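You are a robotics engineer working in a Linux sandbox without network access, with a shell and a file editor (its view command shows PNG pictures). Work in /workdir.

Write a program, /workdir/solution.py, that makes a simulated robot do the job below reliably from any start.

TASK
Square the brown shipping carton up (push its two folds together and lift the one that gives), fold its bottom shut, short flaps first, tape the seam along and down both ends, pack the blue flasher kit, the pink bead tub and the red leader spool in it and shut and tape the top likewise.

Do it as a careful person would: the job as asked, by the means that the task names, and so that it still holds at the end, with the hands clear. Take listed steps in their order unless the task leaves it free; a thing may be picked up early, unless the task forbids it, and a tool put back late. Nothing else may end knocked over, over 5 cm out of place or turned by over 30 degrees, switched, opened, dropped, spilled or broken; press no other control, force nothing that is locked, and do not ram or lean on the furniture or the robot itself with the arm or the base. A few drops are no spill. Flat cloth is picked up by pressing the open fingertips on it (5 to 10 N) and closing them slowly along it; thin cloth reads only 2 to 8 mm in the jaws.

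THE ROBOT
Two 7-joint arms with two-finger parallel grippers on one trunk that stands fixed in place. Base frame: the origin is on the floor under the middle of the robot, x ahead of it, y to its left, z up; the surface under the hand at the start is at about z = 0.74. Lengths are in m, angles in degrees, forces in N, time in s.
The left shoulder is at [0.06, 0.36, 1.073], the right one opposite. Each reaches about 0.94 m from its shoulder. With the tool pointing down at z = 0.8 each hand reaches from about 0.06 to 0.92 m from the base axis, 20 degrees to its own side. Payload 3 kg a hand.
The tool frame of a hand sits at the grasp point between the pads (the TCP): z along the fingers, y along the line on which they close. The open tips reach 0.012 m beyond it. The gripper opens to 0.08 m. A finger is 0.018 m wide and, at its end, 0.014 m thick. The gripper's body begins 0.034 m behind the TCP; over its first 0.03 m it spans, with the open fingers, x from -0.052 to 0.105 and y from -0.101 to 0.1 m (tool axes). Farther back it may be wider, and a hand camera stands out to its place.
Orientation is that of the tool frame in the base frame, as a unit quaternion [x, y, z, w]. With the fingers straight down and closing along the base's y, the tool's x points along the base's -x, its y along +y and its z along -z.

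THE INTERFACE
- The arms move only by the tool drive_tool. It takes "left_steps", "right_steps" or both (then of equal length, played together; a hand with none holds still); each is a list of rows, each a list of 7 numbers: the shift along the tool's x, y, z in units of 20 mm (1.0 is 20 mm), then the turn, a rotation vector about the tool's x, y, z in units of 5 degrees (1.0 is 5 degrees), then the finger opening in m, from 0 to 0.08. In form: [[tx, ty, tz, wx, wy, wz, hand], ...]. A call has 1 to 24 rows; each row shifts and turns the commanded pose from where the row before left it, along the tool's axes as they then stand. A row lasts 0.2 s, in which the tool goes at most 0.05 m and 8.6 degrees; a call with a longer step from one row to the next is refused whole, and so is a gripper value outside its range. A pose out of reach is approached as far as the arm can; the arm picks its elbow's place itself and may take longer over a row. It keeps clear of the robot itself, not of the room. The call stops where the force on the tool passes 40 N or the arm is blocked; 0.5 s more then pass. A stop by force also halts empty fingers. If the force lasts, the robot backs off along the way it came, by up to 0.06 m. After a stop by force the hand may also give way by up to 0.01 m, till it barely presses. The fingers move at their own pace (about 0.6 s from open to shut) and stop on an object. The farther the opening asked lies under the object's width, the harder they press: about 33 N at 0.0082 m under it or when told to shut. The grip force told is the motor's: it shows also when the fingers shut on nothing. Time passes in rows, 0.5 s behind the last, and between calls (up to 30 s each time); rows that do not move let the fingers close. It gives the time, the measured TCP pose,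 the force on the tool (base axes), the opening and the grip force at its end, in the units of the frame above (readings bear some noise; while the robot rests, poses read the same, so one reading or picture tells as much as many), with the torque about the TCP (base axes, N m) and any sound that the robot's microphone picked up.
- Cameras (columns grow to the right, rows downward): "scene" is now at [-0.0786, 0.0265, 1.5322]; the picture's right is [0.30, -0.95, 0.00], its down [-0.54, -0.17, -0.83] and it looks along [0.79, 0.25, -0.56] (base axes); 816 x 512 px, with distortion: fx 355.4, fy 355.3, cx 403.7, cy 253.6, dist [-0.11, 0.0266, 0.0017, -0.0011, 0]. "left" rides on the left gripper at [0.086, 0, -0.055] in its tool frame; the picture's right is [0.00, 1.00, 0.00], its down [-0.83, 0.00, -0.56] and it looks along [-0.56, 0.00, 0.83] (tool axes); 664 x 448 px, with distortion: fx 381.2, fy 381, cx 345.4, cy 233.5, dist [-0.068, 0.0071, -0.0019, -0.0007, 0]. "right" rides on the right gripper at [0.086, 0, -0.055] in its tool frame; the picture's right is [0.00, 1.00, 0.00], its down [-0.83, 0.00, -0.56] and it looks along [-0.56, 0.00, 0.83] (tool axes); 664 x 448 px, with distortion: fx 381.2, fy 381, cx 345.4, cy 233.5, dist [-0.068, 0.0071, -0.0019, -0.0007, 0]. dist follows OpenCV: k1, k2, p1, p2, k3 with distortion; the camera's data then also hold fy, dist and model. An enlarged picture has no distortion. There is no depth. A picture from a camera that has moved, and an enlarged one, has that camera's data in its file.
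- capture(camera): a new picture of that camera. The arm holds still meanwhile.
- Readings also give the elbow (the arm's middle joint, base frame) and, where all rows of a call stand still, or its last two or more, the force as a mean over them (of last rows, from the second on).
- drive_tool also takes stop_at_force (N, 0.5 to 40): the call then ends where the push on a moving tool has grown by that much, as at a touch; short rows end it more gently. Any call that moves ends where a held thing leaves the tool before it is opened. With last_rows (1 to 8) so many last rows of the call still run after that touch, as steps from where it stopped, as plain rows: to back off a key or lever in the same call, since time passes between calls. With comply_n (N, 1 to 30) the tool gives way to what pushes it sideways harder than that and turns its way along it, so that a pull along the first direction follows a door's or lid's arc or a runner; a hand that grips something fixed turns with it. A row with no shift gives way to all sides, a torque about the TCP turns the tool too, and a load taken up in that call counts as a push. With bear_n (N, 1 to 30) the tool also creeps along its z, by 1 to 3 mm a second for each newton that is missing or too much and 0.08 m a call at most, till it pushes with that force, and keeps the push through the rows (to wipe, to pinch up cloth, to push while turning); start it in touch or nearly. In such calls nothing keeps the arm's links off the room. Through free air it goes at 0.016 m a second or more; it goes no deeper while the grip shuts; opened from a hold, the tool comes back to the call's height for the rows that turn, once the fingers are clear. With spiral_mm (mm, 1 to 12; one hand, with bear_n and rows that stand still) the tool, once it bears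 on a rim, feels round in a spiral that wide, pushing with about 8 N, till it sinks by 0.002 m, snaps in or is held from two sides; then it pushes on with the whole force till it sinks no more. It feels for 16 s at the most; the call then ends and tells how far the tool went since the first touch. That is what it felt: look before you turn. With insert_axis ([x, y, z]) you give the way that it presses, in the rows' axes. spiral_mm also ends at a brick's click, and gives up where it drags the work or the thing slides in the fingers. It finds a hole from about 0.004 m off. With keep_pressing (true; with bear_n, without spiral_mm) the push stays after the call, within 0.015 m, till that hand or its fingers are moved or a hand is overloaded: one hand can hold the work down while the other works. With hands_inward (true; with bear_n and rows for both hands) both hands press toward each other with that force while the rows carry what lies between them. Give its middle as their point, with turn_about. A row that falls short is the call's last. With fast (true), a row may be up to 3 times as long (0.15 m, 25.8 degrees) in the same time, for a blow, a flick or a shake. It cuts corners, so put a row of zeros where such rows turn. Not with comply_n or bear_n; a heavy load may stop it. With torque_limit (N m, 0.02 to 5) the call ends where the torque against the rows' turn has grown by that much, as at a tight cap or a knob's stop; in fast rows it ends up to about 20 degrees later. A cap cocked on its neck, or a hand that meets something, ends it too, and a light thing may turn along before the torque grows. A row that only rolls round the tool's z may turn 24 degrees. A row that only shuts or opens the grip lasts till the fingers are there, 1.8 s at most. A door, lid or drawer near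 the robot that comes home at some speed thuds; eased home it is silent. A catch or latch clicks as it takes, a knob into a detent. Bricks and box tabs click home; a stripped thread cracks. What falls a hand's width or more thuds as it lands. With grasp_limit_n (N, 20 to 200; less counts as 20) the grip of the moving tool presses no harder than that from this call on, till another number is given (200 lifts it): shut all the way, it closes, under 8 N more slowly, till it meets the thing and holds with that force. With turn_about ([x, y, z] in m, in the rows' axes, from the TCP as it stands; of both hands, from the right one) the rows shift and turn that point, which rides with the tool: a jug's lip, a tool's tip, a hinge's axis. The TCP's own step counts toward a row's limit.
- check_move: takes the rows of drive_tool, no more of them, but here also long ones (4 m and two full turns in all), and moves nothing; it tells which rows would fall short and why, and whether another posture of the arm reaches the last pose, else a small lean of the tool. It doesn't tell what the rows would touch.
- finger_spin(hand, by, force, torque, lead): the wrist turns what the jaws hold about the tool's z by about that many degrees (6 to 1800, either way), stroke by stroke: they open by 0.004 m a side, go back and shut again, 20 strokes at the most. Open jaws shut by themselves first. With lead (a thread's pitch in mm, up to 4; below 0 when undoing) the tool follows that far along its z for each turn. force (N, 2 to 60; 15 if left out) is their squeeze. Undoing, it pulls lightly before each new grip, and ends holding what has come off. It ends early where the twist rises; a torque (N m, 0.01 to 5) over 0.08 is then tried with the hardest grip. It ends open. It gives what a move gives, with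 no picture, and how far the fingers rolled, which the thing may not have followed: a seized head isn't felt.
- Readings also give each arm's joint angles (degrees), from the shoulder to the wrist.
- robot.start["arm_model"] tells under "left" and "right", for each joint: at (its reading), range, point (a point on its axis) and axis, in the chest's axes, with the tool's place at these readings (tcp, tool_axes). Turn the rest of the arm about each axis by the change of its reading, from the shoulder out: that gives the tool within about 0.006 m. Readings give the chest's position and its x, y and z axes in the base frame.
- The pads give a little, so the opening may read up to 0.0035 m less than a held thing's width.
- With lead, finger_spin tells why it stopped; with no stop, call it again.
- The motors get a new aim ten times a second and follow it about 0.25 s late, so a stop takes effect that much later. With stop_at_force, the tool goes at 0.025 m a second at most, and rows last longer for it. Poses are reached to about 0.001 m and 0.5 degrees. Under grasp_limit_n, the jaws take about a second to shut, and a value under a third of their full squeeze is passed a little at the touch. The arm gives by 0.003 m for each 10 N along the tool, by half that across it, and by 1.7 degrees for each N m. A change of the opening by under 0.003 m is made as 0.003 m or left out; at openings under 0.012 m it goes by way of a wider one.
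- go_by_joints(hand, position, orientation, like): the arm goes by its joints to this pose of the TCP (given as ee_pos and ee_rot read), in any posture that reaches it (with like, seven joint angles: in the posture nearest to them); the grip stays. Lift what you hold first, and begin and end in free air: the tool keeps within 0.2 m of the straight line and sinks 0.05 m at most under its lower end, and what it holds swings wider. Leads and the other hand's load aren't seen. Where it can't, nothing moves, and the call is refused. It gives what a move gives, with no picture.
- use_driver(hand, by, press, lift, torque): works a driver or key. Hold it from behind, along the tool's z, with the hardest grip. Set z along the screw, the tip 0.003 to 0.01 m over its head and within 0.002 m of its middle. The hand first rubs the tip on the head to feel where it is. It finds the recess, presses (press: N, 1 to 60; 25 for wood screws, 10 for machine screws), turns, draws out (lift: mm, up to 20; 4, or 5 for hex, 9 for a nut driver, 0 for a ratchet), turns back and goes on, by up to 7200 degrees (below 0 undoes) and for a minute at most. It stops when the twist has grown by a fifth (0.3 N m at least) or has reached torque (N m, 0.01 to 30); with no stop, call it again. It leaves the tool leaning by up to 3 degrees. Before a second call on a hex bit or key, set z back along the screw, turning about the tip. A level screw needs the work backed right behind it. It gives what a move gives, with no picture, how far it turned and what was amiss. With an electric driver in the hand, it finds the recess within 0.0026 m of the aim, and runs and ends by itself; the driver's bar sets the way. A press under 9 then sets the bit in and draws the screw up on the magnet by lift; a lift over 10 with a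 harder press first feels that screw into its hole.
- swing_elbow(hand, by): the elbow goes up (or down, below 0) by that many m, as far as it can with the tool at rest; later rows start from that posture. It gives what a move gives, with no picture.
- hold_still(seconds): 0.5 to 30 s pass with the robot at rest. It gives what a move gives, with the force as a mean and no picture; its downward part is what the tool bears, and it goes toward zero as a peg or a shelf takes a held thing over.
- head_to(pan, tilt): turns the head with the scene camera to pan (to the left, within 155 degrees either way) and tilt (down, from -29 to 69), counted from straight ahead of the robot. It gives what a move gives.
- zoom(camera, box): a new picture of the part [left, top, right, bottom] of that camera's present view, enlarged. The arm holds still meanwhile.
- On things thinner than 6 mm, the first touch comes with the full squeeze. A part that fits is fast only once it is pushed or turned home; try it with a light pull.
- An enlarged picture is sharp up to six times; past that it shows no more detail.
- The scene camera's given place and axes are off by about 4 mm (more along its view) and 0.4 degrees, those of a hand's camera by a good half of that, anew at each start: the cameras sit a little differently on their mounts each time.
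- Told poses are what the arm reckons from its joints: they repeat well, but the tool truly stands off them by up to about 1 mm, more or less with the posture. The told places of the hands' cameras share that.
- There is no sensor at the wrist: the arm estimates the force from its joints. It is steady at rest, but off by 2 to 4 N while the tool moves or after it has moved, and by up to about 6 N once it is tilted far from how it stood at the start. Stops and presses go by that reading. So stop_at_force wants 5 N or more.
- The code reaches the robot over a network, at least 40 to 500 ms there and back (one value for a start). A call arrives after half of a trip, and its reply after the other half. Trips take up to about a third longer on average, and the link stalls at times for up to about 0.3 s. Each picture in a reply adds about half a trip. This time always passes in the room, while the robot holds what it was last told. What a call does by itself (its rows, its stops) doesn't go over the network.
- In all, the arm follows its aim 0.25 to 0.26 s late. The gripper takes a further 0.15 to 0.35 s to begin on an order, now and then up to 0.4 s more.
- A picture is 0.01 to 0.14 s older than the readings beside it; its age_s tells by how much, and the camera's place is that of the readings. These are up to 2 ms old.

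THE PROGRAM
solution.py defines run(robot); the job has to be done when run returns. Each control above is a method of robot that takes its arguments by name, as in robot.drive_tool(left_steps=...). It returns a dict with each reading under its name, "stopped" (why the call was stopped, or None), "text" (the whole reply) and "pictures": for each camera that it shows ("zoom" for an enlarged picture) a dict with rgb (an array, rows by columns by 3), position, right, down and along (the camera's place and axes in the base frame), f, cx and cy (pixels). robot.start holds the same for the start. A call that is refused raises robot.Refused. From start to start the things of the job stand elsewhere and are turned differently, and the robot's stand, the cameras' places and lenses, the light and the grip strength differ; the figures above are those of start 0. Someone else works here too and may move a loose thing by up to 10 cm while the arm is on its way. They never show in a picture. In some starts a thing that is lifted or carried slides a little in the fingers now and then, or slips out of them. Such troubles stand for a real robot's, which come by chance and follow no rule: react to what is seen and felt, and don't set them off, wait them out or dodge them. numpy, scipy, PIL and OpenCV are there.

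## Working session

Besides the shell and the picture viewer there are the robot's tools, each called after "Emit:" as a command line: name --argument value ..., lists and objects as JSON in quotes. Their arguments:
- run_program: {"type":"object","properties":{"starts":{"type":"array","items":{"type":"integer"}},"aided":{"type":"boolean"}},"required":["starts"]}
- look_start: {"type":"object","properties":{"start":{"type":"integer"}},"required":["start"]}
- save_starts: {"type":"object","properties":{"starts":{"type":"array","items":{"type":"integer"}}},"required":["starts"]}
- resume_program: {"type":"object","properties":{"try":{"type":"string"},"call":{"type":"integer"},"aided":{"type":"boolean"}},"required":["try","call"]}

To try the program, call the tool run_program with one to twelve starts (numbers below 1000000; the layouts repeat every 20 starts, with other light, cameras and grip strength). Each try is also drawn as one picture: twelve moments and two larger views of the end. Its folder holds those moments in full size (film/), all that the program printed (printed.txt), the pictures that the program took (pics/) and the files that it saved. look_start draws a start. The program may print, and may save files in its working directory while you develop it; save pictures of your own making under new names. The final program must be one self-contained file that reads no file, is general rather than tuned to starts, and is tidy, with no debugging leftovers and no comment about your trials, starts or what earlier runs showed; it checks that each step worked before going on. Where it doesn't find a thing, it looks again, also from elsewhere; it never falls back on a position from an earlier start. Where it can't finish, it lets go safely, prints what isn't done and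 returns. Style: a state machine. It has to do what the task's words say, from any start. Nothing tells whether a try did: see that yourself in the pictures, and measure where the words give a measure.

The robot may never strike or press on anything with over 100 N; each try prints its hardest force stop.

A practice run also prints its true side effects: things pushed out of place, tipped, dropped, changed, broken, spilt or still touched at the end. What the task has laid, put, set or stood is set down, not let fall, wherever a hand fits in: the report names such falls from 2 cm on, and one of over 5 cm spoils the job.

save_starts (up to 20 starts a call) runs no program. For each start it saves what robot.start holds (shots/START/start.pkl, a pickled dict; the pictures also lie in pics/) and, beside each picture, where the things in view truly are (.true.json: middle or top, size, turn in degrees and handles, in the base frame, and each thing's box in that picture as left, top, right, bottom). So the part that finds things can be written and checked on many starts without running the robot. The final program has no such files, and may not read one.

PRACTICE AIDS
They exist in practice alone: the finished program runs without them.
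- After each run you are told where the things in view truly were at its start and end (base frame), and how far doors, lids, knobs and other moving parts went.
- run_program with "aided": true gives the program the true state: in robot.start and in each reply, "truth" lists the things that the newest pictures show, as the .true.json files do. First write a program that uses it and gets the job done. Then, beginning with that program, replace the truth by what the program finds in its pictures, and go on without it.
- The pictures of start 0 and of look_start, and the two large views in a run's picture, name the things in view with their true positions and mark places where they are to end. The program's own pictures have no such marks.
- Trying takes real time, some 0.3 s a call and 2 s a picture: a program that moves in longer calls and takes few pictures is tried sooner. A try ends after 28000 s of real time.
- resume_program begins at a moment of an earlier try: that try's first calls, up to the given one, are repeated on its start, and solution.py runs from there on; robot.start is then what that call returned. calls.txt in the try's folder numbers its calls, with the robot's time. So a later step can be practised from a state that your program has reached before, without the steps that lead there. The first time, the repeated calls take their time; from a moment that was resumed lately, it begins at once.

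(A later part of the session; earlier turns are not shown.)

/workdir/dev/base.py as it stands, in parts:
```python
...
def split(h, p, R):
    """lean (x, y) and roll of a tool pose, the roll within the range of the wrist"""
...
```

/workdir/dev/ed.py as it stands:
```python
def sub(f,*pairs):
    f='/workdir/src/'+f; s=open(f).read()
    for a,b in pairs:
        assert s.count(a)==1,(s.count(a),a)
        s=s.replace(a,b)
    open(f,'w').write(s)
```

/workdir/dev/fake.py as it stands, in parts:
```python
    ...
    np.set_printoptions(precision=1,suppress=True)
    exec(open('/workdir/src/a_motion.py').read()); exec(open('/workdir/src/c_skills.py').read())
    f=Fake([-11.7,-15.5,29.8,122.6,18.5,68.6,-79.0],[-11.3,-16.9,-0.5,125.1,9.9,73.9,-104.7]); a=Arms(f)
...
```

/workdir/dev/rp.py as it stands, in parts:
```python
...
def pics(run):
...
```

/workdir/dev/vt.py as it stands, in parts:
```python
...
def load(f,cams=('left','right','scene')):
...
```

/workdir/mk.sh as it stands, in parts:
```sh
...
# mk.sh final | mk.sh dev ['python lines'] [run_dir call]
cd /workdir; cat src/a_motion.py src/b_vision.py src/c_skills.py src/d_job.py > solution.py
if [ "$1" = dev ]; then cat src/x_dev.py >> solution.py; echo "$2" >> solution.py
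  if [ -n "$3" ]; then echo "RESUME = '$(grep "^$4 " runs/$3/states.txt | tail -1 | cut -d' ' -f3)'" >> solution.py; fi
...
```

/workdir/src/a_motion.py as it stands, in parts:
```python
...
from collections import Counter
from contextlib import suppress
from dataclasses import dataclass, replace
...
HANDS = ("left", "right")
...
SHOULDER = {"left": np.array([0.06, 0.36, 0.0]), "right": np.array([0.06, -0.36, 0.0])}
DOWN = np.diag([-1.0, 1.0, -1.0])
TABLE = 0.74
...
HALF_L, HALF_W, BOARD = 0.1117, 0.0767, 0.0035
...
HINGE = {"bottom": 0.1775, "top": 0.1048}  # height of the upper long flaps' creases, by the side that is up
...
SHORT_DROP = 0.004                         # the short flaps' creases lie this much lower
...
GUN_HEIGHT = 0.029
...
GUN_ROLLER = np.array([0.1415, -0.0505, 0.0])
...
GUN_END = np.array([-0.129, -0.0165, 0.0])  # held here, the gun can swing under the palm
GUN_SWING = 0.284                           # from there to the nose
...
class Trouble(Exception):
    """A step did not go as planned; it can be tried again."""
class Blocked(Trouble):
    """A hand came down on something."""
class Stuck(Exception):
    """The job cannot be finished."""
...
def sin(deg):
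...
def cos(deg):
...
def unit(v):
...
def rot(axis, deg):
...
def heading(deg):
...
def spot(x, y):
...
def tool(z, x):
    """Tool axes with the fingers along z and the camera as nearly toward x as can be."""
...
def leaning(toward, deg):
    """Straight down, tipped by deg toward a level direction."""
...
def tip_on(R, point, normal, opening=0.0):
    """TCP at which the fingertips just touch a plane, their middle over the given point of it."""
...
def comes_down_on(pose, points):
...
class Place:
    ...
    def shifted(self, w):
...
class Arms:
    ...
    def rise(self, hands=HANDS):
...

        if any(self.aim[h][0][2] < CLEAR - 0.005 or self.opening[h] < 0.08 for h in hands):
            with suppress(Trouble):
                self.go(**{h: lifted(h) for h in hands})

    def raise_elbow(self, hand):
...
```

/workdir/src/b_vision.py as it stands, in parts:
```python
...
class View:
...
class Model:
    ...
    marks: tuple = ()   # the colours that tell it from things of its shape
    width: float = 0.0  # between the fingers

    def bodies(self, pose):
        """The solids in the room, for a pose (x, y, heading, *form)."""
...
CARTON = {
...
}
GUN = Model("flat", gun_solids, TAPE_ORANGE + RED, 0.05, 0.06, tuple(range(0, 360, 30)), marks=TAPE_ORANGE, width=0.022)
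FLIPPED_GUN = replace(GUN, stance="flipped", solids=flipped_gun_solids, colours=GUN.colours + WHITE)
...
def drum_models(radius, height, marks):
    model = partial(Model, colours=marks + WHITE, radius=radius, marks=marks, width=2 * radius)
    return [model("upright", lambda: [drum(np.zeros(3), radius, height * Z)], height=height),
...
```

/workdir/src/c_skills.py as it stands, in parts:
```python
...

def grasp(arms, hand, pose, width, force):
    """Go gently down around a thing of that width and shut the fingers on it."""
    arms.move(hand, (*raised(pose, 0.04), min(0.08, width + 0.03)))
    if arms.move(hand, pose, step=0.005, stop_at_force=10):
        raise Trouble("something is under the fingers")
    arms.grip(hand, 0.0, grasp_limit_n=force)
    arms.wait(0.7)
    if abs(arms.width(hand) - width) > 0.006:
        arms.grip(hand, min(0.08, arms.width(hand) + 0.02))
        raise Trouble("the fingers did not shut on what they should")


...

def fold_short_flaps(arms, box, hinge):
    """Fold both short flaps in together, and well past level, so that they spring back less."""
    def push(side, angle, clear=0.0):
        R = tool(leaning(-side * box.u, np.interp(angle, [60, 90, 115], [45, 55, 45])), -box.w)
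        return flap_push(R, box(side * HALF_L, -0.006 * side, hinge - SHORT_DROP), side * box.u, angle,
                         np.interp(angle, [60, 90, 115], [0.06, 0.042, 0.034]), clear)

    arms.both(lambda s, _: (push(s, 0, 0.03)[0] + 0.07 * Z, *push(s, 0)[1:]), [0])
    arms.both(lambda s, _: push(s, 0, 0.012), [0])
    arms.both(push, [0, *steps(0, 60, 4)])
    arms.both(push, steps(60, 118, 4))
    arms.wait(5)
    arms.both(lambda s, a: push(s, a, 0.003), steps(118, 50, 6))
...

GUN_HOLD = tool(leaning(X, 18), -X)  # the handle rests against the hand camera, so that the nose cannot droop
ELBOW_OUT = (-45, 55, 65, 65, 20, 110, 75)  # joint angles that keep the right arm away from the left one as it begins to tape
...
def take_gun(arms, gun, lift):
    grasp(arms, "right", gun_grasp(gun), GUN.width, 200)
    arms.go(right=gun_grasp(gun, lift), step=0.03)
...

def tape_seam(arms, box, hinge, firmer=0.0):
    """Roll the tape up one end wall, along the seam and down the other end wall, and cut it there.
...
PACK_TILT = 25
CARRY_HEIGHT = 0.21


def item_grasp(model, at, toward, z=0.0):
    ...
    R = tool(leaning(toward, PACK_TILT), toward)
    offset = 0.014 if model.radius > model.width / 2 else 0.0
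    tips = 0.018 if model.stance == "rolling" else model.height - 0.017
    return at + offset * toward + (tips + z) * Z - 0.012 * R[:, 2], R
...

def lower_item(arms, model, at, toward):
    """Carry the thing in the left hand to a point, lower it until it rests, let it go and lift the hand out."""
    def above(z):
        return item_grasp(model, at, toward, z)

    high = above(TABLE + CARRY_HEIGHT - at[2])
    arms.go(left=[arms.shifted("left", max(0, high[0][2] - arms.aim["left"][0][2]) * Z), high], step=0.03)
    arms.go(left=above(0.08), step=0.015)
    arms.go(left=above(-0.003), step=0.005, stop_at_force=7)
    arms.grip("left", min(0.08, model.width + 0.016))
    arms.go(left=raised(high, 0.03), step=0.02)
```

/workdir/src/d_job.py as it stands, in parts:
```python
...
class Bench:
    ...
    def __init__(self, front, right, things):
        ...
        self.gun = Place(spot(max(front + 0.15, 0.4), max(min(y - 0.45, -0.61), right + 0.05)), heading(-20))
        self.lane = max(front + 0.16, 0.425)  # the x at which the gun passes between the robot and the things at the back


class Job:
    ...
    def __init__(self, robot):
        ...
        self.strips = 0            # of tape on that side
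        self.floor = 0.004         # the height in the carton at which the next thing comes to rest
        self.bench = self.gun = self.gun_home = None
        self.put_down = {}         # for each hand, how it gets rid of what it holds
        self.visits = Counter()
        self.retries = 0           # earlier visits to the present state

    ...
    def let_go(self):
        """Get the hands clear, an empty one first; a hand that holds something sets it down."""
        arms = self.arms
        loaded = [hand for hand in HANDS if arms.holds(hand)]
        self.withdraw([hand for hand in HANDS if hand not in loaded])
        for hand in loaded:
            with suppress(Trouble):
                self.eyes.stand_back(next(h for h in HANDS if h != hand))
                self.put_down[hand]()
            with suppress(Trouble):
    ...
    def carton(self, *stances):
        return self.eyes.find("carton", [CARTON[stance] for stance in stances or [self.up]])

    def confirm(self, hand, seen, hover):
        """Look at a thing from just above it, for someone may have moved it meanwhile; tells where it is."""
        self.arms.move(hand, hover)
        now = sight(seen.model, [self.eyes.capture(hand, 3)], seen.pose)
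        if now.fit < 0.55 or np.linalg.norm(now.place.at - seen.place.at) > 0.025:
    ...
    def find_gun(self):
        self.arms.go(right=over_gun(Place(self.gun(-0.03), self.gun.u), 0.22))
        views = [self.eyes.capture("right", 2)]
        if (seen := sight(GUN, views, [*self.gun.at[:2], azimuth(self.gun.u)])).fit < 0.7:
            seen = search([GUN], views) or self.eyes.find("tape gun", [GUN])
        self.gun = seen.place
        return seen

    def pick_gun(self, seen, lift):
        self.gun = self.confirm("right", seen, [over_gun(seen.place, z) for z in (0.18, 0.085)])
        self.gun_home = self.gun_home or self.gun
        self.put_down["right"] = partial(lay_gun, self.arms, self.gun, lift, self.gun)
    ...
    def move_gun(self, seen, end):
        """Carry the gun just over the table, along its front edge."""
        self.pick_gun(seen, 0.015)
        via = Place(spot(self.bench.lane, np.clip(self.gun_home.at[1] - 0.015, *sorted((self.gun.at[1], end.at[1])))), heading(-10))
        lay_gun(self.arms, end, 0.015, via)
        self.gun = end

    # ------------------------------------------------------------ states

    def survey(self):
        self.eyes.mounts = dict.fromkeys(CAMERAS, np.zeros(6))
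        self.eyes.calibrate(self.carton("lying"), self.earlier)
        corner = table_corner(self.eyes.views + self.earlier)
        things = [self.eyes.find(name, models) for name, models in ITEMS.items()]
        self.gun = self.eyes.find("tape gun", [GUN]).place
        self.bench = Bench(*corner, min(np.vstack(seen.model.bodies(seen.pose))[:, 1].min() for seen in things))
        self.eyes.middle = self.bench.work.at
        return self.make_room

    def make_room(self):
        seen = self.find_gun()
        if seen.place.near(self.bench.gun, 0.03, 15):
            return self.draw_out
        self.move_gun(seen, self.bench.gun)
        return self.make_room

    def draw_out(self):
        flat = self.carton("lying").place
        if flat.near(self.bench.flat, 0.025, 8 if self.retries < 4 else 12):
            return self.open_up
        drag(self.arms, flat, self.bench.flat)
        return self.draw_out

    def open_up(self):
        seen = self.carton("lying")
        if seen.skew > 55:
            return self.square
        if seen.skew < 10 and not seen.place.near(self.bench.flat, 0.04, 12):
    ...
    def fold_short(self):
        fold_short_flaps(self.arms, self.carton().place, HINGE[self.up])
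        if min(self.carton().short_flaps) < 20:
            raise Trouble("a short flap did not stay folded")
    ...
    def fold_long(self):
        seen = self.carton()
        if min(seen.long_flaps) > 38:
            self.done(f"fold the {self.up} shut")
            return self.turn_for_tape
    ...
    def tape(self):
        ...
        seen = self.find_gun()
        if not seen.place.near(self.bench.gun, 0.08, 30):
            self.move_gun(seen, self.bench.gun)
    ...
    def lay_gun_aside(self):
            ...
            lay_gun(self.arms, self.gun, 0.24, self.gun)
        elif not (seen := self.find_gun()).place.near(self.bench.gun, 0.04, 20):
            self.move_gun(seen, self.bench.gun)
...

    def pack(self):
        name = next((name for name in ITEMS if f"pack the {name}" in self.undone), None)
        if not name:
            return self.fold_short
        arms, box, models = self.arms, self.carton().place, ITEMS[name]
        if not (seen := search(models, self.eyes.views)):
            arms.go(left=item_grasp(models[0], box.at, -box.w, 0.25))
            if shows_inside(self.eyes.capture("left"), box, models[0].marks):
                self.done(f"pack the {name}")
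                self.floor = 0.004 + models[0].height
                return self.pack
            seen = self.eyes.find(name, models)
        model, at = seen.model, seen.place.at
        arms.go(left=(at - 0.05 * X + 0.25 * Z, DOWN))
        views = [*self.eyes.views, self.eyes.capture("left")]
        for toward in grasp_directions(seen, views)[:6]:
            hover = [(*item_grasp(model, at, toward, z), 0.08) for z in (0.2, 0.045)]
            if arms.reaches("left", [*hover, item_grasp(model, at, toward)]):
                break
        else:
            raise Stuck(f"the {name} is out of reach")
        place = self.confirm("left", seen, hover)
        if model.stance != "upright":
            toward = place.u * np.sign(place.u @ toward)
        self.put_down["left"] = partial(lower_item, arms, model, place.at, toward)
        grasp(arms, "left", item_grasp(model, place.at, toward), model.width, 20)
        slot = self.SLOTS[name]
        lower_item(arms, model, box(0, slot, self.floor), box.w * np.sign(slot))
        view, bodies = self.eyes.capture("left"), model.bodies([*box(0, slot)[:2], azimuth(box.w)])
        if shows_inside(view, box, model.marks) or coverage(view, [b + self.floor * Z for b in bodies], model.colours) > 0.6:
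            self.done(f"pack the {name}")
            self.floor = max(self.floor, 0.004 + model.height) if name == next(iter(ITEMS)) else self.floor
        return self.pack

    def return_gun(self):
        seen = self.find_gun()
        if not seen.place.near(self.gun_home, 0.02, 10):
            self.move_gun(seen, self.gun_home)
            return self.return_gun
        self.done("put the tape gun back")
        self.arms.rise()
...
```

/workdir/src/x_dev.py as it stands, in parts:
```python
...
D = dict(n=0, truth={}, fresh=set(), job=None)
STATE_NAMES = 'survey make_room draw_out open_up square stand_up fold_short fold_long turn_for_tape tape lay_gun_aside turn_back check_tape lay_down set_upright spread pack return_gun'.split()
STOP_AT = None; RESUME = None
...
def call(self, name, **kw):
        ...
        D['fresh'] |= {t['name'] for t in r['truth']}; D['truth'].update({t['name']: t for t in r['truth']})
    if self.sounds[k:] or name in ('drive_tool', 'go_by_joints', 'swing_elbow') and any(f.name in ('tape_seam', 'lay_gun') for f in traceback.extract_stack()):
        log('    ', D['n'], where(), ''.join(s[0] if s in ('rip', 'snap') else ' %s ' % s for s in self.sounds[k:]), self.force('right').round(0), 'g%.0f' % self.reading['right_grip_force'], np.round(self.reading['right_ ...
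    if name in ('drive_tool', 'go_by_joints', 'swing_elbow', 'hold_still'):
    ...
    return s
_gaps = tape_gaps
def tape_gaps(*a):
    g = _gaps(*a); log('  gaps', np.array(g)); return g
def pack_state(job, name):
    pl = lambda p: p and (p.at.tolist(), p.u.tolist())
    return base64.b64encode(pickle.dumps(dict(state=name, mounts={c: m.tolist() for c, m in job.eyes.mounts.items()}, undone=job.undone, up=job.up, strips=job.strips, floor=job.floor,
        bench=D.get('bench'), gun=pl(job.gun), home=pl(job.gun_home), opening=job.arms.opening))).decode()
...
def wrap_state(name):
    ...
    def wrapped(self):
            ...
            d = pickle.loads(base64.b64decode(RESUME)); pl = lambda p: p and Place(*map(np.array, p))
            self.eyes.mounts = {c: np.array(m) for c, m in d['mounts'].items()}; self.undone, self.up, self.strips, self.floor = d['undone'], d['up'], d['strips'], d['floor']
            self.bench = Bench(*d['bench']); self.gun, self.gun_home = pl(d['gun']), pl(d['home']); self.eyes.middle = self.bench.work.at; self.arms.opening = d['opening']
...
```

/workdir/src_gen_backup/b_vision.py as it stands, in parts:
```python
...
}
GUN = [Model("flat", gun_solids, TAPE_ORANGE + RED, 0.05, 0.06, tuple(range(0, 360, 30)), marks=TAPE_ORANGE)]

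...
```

```bash
cd /workdir/dev; python3 - <<'EOF'
from ed import sub
sub('c_skills.py',
('''def grasp(arms, hand, pose, width, force):
    """Go gently down around a thing of that width and shut the fingers on it."""
    arms.move(hand, (*raised(pose, 0.04), min(0.08, width + 0.03)))
    if arms.move(hand, pose, step=0.005, stop_at_force=10):
        raise Trouble("something is under the fingers")
    arms.grip(hand, 0.0, grasp_limit_n=force)
    arms.wait(0.7)
    if abs(arms.width(hand) - width) > 0.006:
        arms.grip(hand, min(0.08, arms.width(hand) + 0.02))
        raise Trouble("the fingers did not shut on what they should")
''','''def descend(arms, hand, pose):
    """Go gently down to a pose that should be free."""
    if arms.move(hand, pose, step=0.01, stop_at_force=10):
        raise Blocked(f"something is under the {hand} hand")


def grasp(arms, hand, pose, widths, force):
    """Go down around a thing, from just over it, and shut the fingers on it; widths are the least and the most it can measure."""
    arms.move(hand, (*raised(pose, 0.04), min(0.08, widths[1] + 0.024)))
    descend(arms, hand, pose)
    arms.grip(hand, 0.0, grasp_limit_n=force)
    arms.wait(0.7)
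    if not widths[0] < arms.width(hand) < widths[1]:
        arms.grip(hand, min(0.08, arms.width(hand) + 0.02))
        raise Trouble("the fingers did not shut on what they should")


def draw_away(arms, hand, pose, by, force):
    """Move a thing over the table: with the fingertips pressed on it at a pose, or between the fingers if there is no force."""
    arms.move(hand, (*raised(pose, 0.25), 0.02 if force else 0.08))
    descend(arms, hand, raised(pose, 0.01 if force else 0.04))
    if force:
        press(arms, hand, lambda d: raised(pose, 0.008 - d), force, 0.025)
    else:
        grasp(arms, hand, pose, ITEM_WIDTHS, 20)
    arms.move(hand, arms.shifted(hand, by), step=0.01)
    arms.grip(hand, 0.02 if force else 0.08)
    arms.move(hand, arms.shifted(hand, 0.08 * Z), step=0.02)
'''),
('''def fold_short_flaps(arms, box, hinge):
    """Fold both short flaps in together, and well past level, so that they spring back less."""
    def push(side, angle, clear=0.0):
        R = tool(leaning(-side * box.u, np.interp(angle, [60, 90, 115], [45, 55, 45])), -box.w)
        return flap_push(R, box(side * HALF_L, -0.006 * side, hinge - SHORT_DROP), side * box.u, angle,
                         np.interp(angle, [60, 90, 115], [0.06, 0.042, 0.034]), clear)

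    arms.both(lambda s, _: (push(s, 0, 0.03)[0] + 0.07 * Z, *push(s, 0)[1:]), [0])
    arms.both(lambda s, _: push(s, 0, 0.012), [0])
    arms.both(push, [0, *steps(0, 60, 4)])
    arms.both(push, steps(60, 118, 4))
''','''def fold_short_flaps(arms, box, hinge, angles):
    """Fold both short flaps in together, and well past level, so that they spring back less.

    The two pushes keep the carton in place; a hand whose flap is folded already backs the wall instead at first.
    """
    folded = dict(zip((1, -1), angles > 30))

    def push(side, angle, clear=0.0):
        R = tool(leaning(-side * box.u, np.interp(angle, [60, 90, 115], [45, 55, 45])), -box.w)
        return flap_push(R, box(side * HALF_L, -0.006 * side, hinge - SHORT_DROP), side * box.u, angle,
                         np.interp(angle, [60, 90, 115], [0.06, 0.042, 0.034]), clear)

    def first(side, angle, clear=0.0):
        return raised(push(side, 0, clear), -0.068) if folded[side] else push(side, angle, clear)

    arms.both(lambda s, _: raised(push(s, 0, 0.03), 0.07), [0])
    arms.both(lambda s, _: first(s, 0, 0.012), [0])
    arms.both(first, [0, *steps(0, 60, 4)])
    if any(folded.values()):
        arms.both(lambda s, a: push(s, a, 0.003) if folded[s] else push(s, 60), [0, 30, 60], step=0.015)
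    arms.both(push, steps(60, 118, 4))
'''),
('''GUN_HOLD = tool(''','''HANDLE_WIDTHS = (0.016, 0.028)
GUN_HOLD = tool('''),
('''    grasp(arms, "right", gun_grasp(gun), GUN.width, 200)''','''    grasp(arms, "right", gun_grasp(gun), HANDLE_WIDTHS, 200)'''),
('''def tape_seam(arms, box, hinge, firmer=0.0):''','''def end_grasp(gun, flipped, way):
    """The hand on the handle's end, with its camera toward the nose (way 1) or away from it (way -1)."""
    at = gun.at + gun_axes(gun) @ (GUN_END * [1, -1 if flipped else 1, 1]) + (0.02 if flipped else GUN_HEIGHT) * Z
    return at, tool(leaning(way * gun.u, 15), way * gun.u)


def hang_gun(arms, gun, flipped, way):
    """Raise the gun on its nose, the handle turning between the fingers, until it leans toward lying on its side plate."""
    p, R = end_grasp(gun, flipped, way)
    nose = (p + GUN_SWING * gun.u - SHOULDER["right"]) * [1, 1, 0]
    nearer = np.clip(np.linalg.norm(nose), 0.4, 0.62) * unit(nose) - nose
    grasp(arms, "right", (p, R), HANDLE_WIDTHS, 20)
    arms.go(right=[(p + GUN_SWING * ((1 - cos(a)) * gun.u + sin(a) * Z) + nearer * a / 90, R) for a in steps(0, 100 if flipped else 75, 4)])


def lay_hanging_gun(arms, end, camera, lift):
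    """Carry the hanging gun to a place, stand it on its nose and let it down on its side plate; camera is 1 toward the nose, or -1."""
    def on_arc(angle):
        at = end(z=GUN_HEIGHT * cos(angle) + 0.004) + gun_axes(end) @ GUN_END + GUN_SWING * ((1 - cos(angle)) * end.u + sin(angle) * Z)
        return at, tool(leaning(end.u, np.interp(angle, [20, 70], [0, 25])), camera * end.u)

    arms.go(right=[arms.shifted("right", lift * Z), raised(on_arc(90), lift), raised(on_arc(90), 0.01)], step=0.025, turn=5)
    arms.go(right=[on_arc(a) for a in steps(90, 0, 3)])
    arms.grip("right", 0.05)
    arms.go(right=raised(on_arc(0), 0.15))


def tape_seam(arms, box, hinge, firmer=0.0):'''),
('''CARRY_HEIGHT = 0.21
''','''ITEM_WIDTHS = (0.025, 0.064)
CARRY_HEIGHT = 0.21
'''),
('''def lower_item(arms, model, at, toward):
    """Carry the thing in the left hand to a point, lower it until it rests, let it go and lift the hand out."""
    def above(z):
        return item_grasp(model, at, toward, z)

    high = above(TABLE + CARRY_HEIGHT - at[2])
    arms.go(left=[arms.shifted("left", max(0, high[0][2] - arms.aim["left"][0][2]) * Z), high], step=0.03)
    arms.go(left=above(0.08), step=0.015)
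    arms.go(left=above(-0.003), step=0.005, stop_at_force=7)
    arms.grip("left", min(0.08, model.width + 0.016))
    arms.go(left=raised(high, 0.03), step=0.02)
''','''def lower_item(arms, model, at, toward, lift=CARRY_HEIGHT):
    """Carry the thing in the left hand over a point, lower it until it rests, let it go and lift the hand out."""
    def above(z):
        return item_grasp(model, at, toward, z)

    arms.go(left=[arms.shifted("left", max(0, above(lift)[0][2] - arms.aim["left"][0][2]) * Z), above(lift)], step=0.03)
    arms.go(left=above(min(lift, 0.11)), step=0.015)
    if not arms.go(left=above(0.042), step=0.005, stop_at_force=7):
        arms.go(left=above(-0.003), step=0.002, stop_at_force=7)
    arms.grip("left", min(0.08, arms.width("left") + 0.017))
    arms.go(left=above(CARRY_HEIGHT + 0.03), step=0.02)
'''))

sub('d_job.py',
('''        self.lane = max(front + 0.16, 0.425)  # the x at which the gun passes between the robot and the things at the back
''','''        self.lane = max(front + 0.16, 0.425)  # the x at which the gun passes between the robot and the things at the back
        self.spare = Place(spot(self.lane, max(-0.56, right + 0.14)), heading(-20))  # where a fallen gun is laid right
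'''),
('''        self.floor = 0.004         # the height in the carton at which the next thing comes to rest
        self.bench = self.gun = self.gun_home = None
''','''        self.bench = self.gun = self.gun_home = None
        self.last_carton = None    # as it was last seen
        self.blocked = []          # the hand's axes in grasps that came down on something
'''),
('''        arms = self.arms
        loaded = [hand for hand in HANDS if arms.holds(hand)]
''','''        arms = self.arms
        for hand in filter(arms.holds, HANDS):
            with suppress(Trouble):
                arms.grip(hand, 0.0)  # fingers that have lost their thing now shut all the way
                arms.wait(0.7)
        loaded = [hand for hand in HANDS if arms.holds(hand)]
'''),
('''        return self.eyes.find("carton", [CARTON[stance] for stance in stances or [self.up]])

    def confirm(self, hand, seen, hover):
        """Look at a thing from just above it, for someone may have moved it meanwhile; tells where it is."""
        self.arms.move(hand, hover)
        now''','''        self.last_carton = self.eyes.find("carton", [CARTON[stance] for stance in stances or [self.up]])
        return self.last_carton

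    def free(self, hand, pose):
        """Whether the hand can come down to a pose without touching the carton, and not in a way that was blocked before."""
        return (not comes_down_on(pose, self.last_carton.board) and not any(np.allclose(pose[1], R, atol=0.3) for R in self.blocked)
                and self.arms.reaches(hand, [raised(pose, 0.22), pose]))

    @contextmanager
    def trying(self, pose):
        """Remember a grasp that is blocked, so that the next try takes another."""
        try:
            yield
        except Blocked:
            self.blocked.append(pose[1])
            raise
        self.blocked.clear()

    def draw_clear(self, hand, name, at, force):
        """Draw a thing away from the carton by a point of it, with the hand in whatever way fits beside the carton."""
        away = at - self.last_carton.place.at
        away = unit([max(away[0], 0), away[1], 0])
        for turn, lean in itertools.product((0, 30, -30, 60, -60, 90, -90), (30, 50)):
            toward = rot(Z, turn) @ -away
            R = tool(leaning(toward, lean), toward)
            if self.free(hand, pose := (tip_on(R, at, Z) if force else at, R)):
                with self.trying(pose):
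                    return draw_away(self.arms, hand, pose, 0.08 * away, force)
        raise Stuck(f"the {name} lies where the hand does not get at it")

    def confirm(self, hand, seen, high, low):
        """Look at a thing from just above it, for someone may have moved it meanwhile; tells where it is."""
        self.arms.move(hand, high)
        descend(self.arms, hand, low)
        now'''),
('''        self.arms.go(right=over_gun(Place(self.gun(-0.03), self.gun.u), 0.22))
        views''','''        with suppress(Trouble):
            self.arms.go(right=over_gun(Place(self.gun(-0.03), self.gun.u), 0.24))
        views'''),
('''            seen = search([GUN], views) or self.eyes.find("tape gun", [GUN])
        self.gun = seen.place
        return seen

    def pick_gun(self, seen, lift):
        self.gun = self.confirm("right", seen, [over_gun(seen.place, z) for z in (0.18, 0.085)])
''','''            seen = search([GUN, FLIPPED_GUN], views) or self.eyes.find("tape gun", [GUN, FLIPPED_GUN])
        self.gun = seen.place
        return seen

    def gun_lies(self, seen, place, distance, angle):
        """Whether the gun lies about there, right side up and clear of the carton."""
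        return seen.model is GUN and seen.place.near(place, distance, angle) and not comes_down_on(gun_grasp(seen.place), self.last_carton.board)

    def pick_gun(self, seen, lift):
        self.gun = self.confirm("right", seen, over_gun(seen.place, 0.18), over_gun(seen.place, 0.085))
'''),
('''        """Carry the gun just over the table, along its front edge."""
        self.pick_gun''','''        """Carry the gun just over the table, along its front edge; one that has fallen elsewhere is laid right first."""
        if not any(self.gun_lies(seen, place, 0.12, 35) for place in (self.gun_home or seen.place, self.bench.spare, self.bench.gun)):
            return self.right_gun(seen)
        self.pick_gun'''),
('''        self.gun = end

''','''        self.gun = end

    def right_gun(self, seen):
        """Take the gun by its handle's end, so that it hangs and can be laid down on either side."""
        flipped = seen.model is FLIPPED_GUN
        for way in sorted((1, -1), key=lambda way: way * seen.place.u[0]):
            if self.free("right", pose := end_grasp(seen.place, flipped, way)):
                break
        else:
            roll = np.vstack(seen.model.bodies(seen.pose)[:1]).mean(0) * [1, 1, 0]
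            return self.draw_clear("right", "tape gun", roll + (TABLE + 0.058) * Z, 12)
        with self.trying(pose):
            gun = self.confirm("right", seen, (seen.place(z=0.28), pose[1]), (seen.place(z=0.22), pose[1]))
            descend(self.arms, "right", raised(end_grasp(gun, flipped, way), 0.06))
            clear = gun(GUN_ROLLER[0])[1] < self.last_carton.place.at[1] - 0.12
            self.put_down["right"] = partial(lay_hanging_gun, self.arms, self.bench.spare, -way if flipped else way, 0.1 if clear else 0.26)
            hang_gun(self.arms, gun, flipped, way)
        self.put_down["right"]()
        self.gun = self.bench.spare

    def look_inside(self, name, box, *across):
        """Look for a thing in the open carton, from one or more places across it."""
        views = []
        for w in across:
            self.arms.go(left=item_grasp(ITEMS[name][0], box(0, w), box.w * np.sign(self.SLOTS[name]), CARRY_HEIGHT + 0.03))
            views.append(self.eyes.capture("left", 2))
        return search_inside(ITEMS[name], views, box)

    def to_pack(self):
        return next((name for name in ITEMS if f"pack the {name}" in self.undone), None)

'''),
('''        if seen.place.near(self.bench.gun, 0.03, 15):
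            return self.draw_out''','''        if self.gun_lies(seen, self.bench.gun, 0.03, 15):
            return self.draw_out'''),
('''        fold_short_flaps(self.arms, self.carton().place, HINGE[self.up])
''','''        seen = self.carton()
        fold_short_flaps(self.arms, seen.place, HINGE[self.up], seen.short_flaps)
'''),
("        if not seen.place.near(self.bench.gun, 0.08, 30):","        if not self.gun_lies(seen, self.bench.gun, 0.08, 30):"),
("        elif not (seen := self.find_gun()).place.near(self.bench.gun, 0.04, 20):","        elif not self.gun_lies(seen := self.find_gun(), self.bench.gun, 0.04, 20):"),
("        if not seen.place.near(self.gun_home, 0.02, 10):","        if not self.gun_lies(seen, self.gun_home, 0.02, 10):"),
)
s=open('/workdir/src/d_job.py').read()
a,b=s.index('    def pack(self):'),s.index('    def return_gun(self):')
s=s[:a]+'''    def pack(self):
        if not (name := self.to_pack()):
            return self.fold_short
        arms, box, slot = self.arms, self.carton().place, self.SLOTS[name]
        if not (seen := search(ITEMS[name], self.eyes.views)):
            if self.look_inside(name, box, slot):
                return self.pack_again
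            seen = self.eyes.find(name, ITEMS[name])
        model, at = seen.model, seen.place.at
        arms.go(left=(at - 0.05 * X + 0.25 * Z, DOWN))
        for toward in grasp_directions(seen, [*self.eyes.views, self.eyes.capture("left")]):
            if self.free("left", pose := item_grasp(model, at, toward)):
                break
        else:
            self.draw_clear("left", name, *((at + 0.023 * Z, 0) if model.round else (at + model.height * Z, 7)))
            return self.pack
        with self.trying(pose):
            place = self.confirm("left", seen, (*raised(pose, 0.2), 0.08), raised(pose, 0.045))
            if model.stance != "upright":
                toward = place.u * np.sign(place.u @ toward)
            self.put_down["left"] = partial(lower_item, arms, model, place.at, toward)
            grasp(arms, "left", item_grasp(model, place.at, toward), ITEM_WIDTHS, 20)
        lower_item(arms, model, box(0, slot, 0.004), box.w * np.sign(slot))
        if self.look_inside(name, box, slot):
            self.done(f"pack the {name}")
        return self.pack

    def pack_again(self):
        """The thing has fallen into the carton: take it up and set it in its place, if the hand fits around it."""
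        name, box = self.to_pack(), self.carton().place
        slot = self.SLOTS[name]
        if not (found := self.look_inside(name, box, slot - 0.04, slot + 0.04)):
            return self.pack
        model, foot = found
        u, w = (foot - box.at) @ box.u, (foot - box.at) @ box.w
        if abs(u) > 0.022 or self.retries >= 3:
            print(f"pack: the {name} fell into the carton, and the hand does not fit around it there")
        else:
            toward = box.w * np.sign(w if abs(w) > 0.012 else slot)
            pose = item_grasp(model, box(np.clip(u, -0.005, 0.005), w, foot[2] - TABLE), toward)
            self.put_down["left"] = partial(lower_item, self.arms, model, box(0, slot, 0.004), toward, 0.055)
            self.arms.go(left=(*raised(pose, 0.2), 0.08))
            descend(self.arms, "left", raised(pose, 0.04))
            grasp(self.arms, "left", pose, ITEM_WIDTHS, 20)
            self.put_down["left"]()
        self.done(f"pack the {name}")
        return self.pack

'''+s[b:]
open('/workdir/src/d_job.py','w').write(s)
sub('a_motion.py',("from contextlib import suppress","from contextlib import contextmanager, suppress"))
sub('b_vision.py',("    width: float = 0.0  # between the fingers\n","    width: float = 0.0  # between the fingers\n    round: bool = False\n"),
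("marks=marks, width=2 * radius)","marks=marks, width=2 * radius, round=True)"),(", marks=TAPE_ORANGE, width=0.022)",", marks=TAPE_ORANGE)"))
sub('c_skills.py',("    offset = 0.014 if model.radius > model.width / 2 else 0.0\n","    offset = 0.0 if model.round else 0.014\n"))
sub('x_dev.py',("spread pack return_gun","spread pack pack_again return_gun"),(", floor=job.floor,",","),
("self.undone, self.up, self.strips, self.floor = d['undone'], d['up'], d['strips'], d['floor']","self.undone, self.up, self.strips = d['undone'], d['up'], d['strips']"),
("for f in traceback.extract_stack()):\n        log('    '","for f in traceback.extract_stack()):\n        log('    '"),
("('tape_seam', 'lay_gun')","('tape_seam', 'lay_gun', 'right_gun')"),
("_gaps = tape_gaps\n","_inside = search_inside\ndef search_inside(models, views, box):\n    r = _inside(models, views, box); log('  inside', D['n'], r and (r[0].stance, r[1], 'u %.3f w %.3f' % ((r[1] - box.at) @ box.u, (r[1] - box.at) @ box.w)), brief()); return r\n_gaps = tape_gaps\n"))
EOF
cat > f4.py <<'EOF'
from rp import *
import time
np.set_printoptions(precision=3)
def V(f,cam='left',shrink=2):
    p=json.load(open(f[:-4]+'.json')); p['rgb']=cv2.imread(f)[:,:,::-1]; return View(cam,p,shrink)
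P=pics('080_start23'); box=Place(spot(0.533,-0.131),heading(91))
last=sorted(glob.glob('/workdir/runs/085_start23/pics/*_left.png'),key=lambda f:int(f.split('/')[-1].split('_')[0]))[-1]
for f in ([f for c,f in P.items() if 240<c<262 and f.endswith('left.png')][0],P[298],P[426],last):
    v=V(f); print(f[-14:],v.position)
    for n,m in ITEMS.items():
        t=time.time(); r=search_inside(m,[v],box); print('  ',n,r and (r[0].stance,r[1]),'%.1fs'%(time.time()-t))
EOF
python3 f4.py
```

```text
s/285_left.png [0.615 0.247 1.044]
   blue flasher kit None 0.1s
   pink bead tub None 0.1s
   red leader spool None 0.1s
s/344_left.png [ 0.458 -0.134  1.093]
   blue flasher kit None 0.1s
   pink bead tub ('upright', array([ 0.502, -0.134,  0.777])) 0.1s
   red leader spool None 0.1s
s/478_left.png [ 0.624 -0.126  1.091]
   blue flasher kit ('flat', array([ 0.545, -0.094,  0.747])) 0.1s
   pink bead tub ('rolling', array([ 0.515, -0.044,  0.747])) 0.1s
   red leader spool ('rolling', array([ 0.582, -0.153,  0.747])) 0.1s
s/368_left.png [ 0.425 -0.127  1.144]
   blue flasher kit ('on edge', array([ 0.573, -0.162,  0.747])) 0.1s
   pink bead tub ('upright', array([ 0.503, -0.135,  0.777])) 0.1s
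   red leader spool ('rolling', array([ 0.584, -0.199,  0.747])) 0.1s
```

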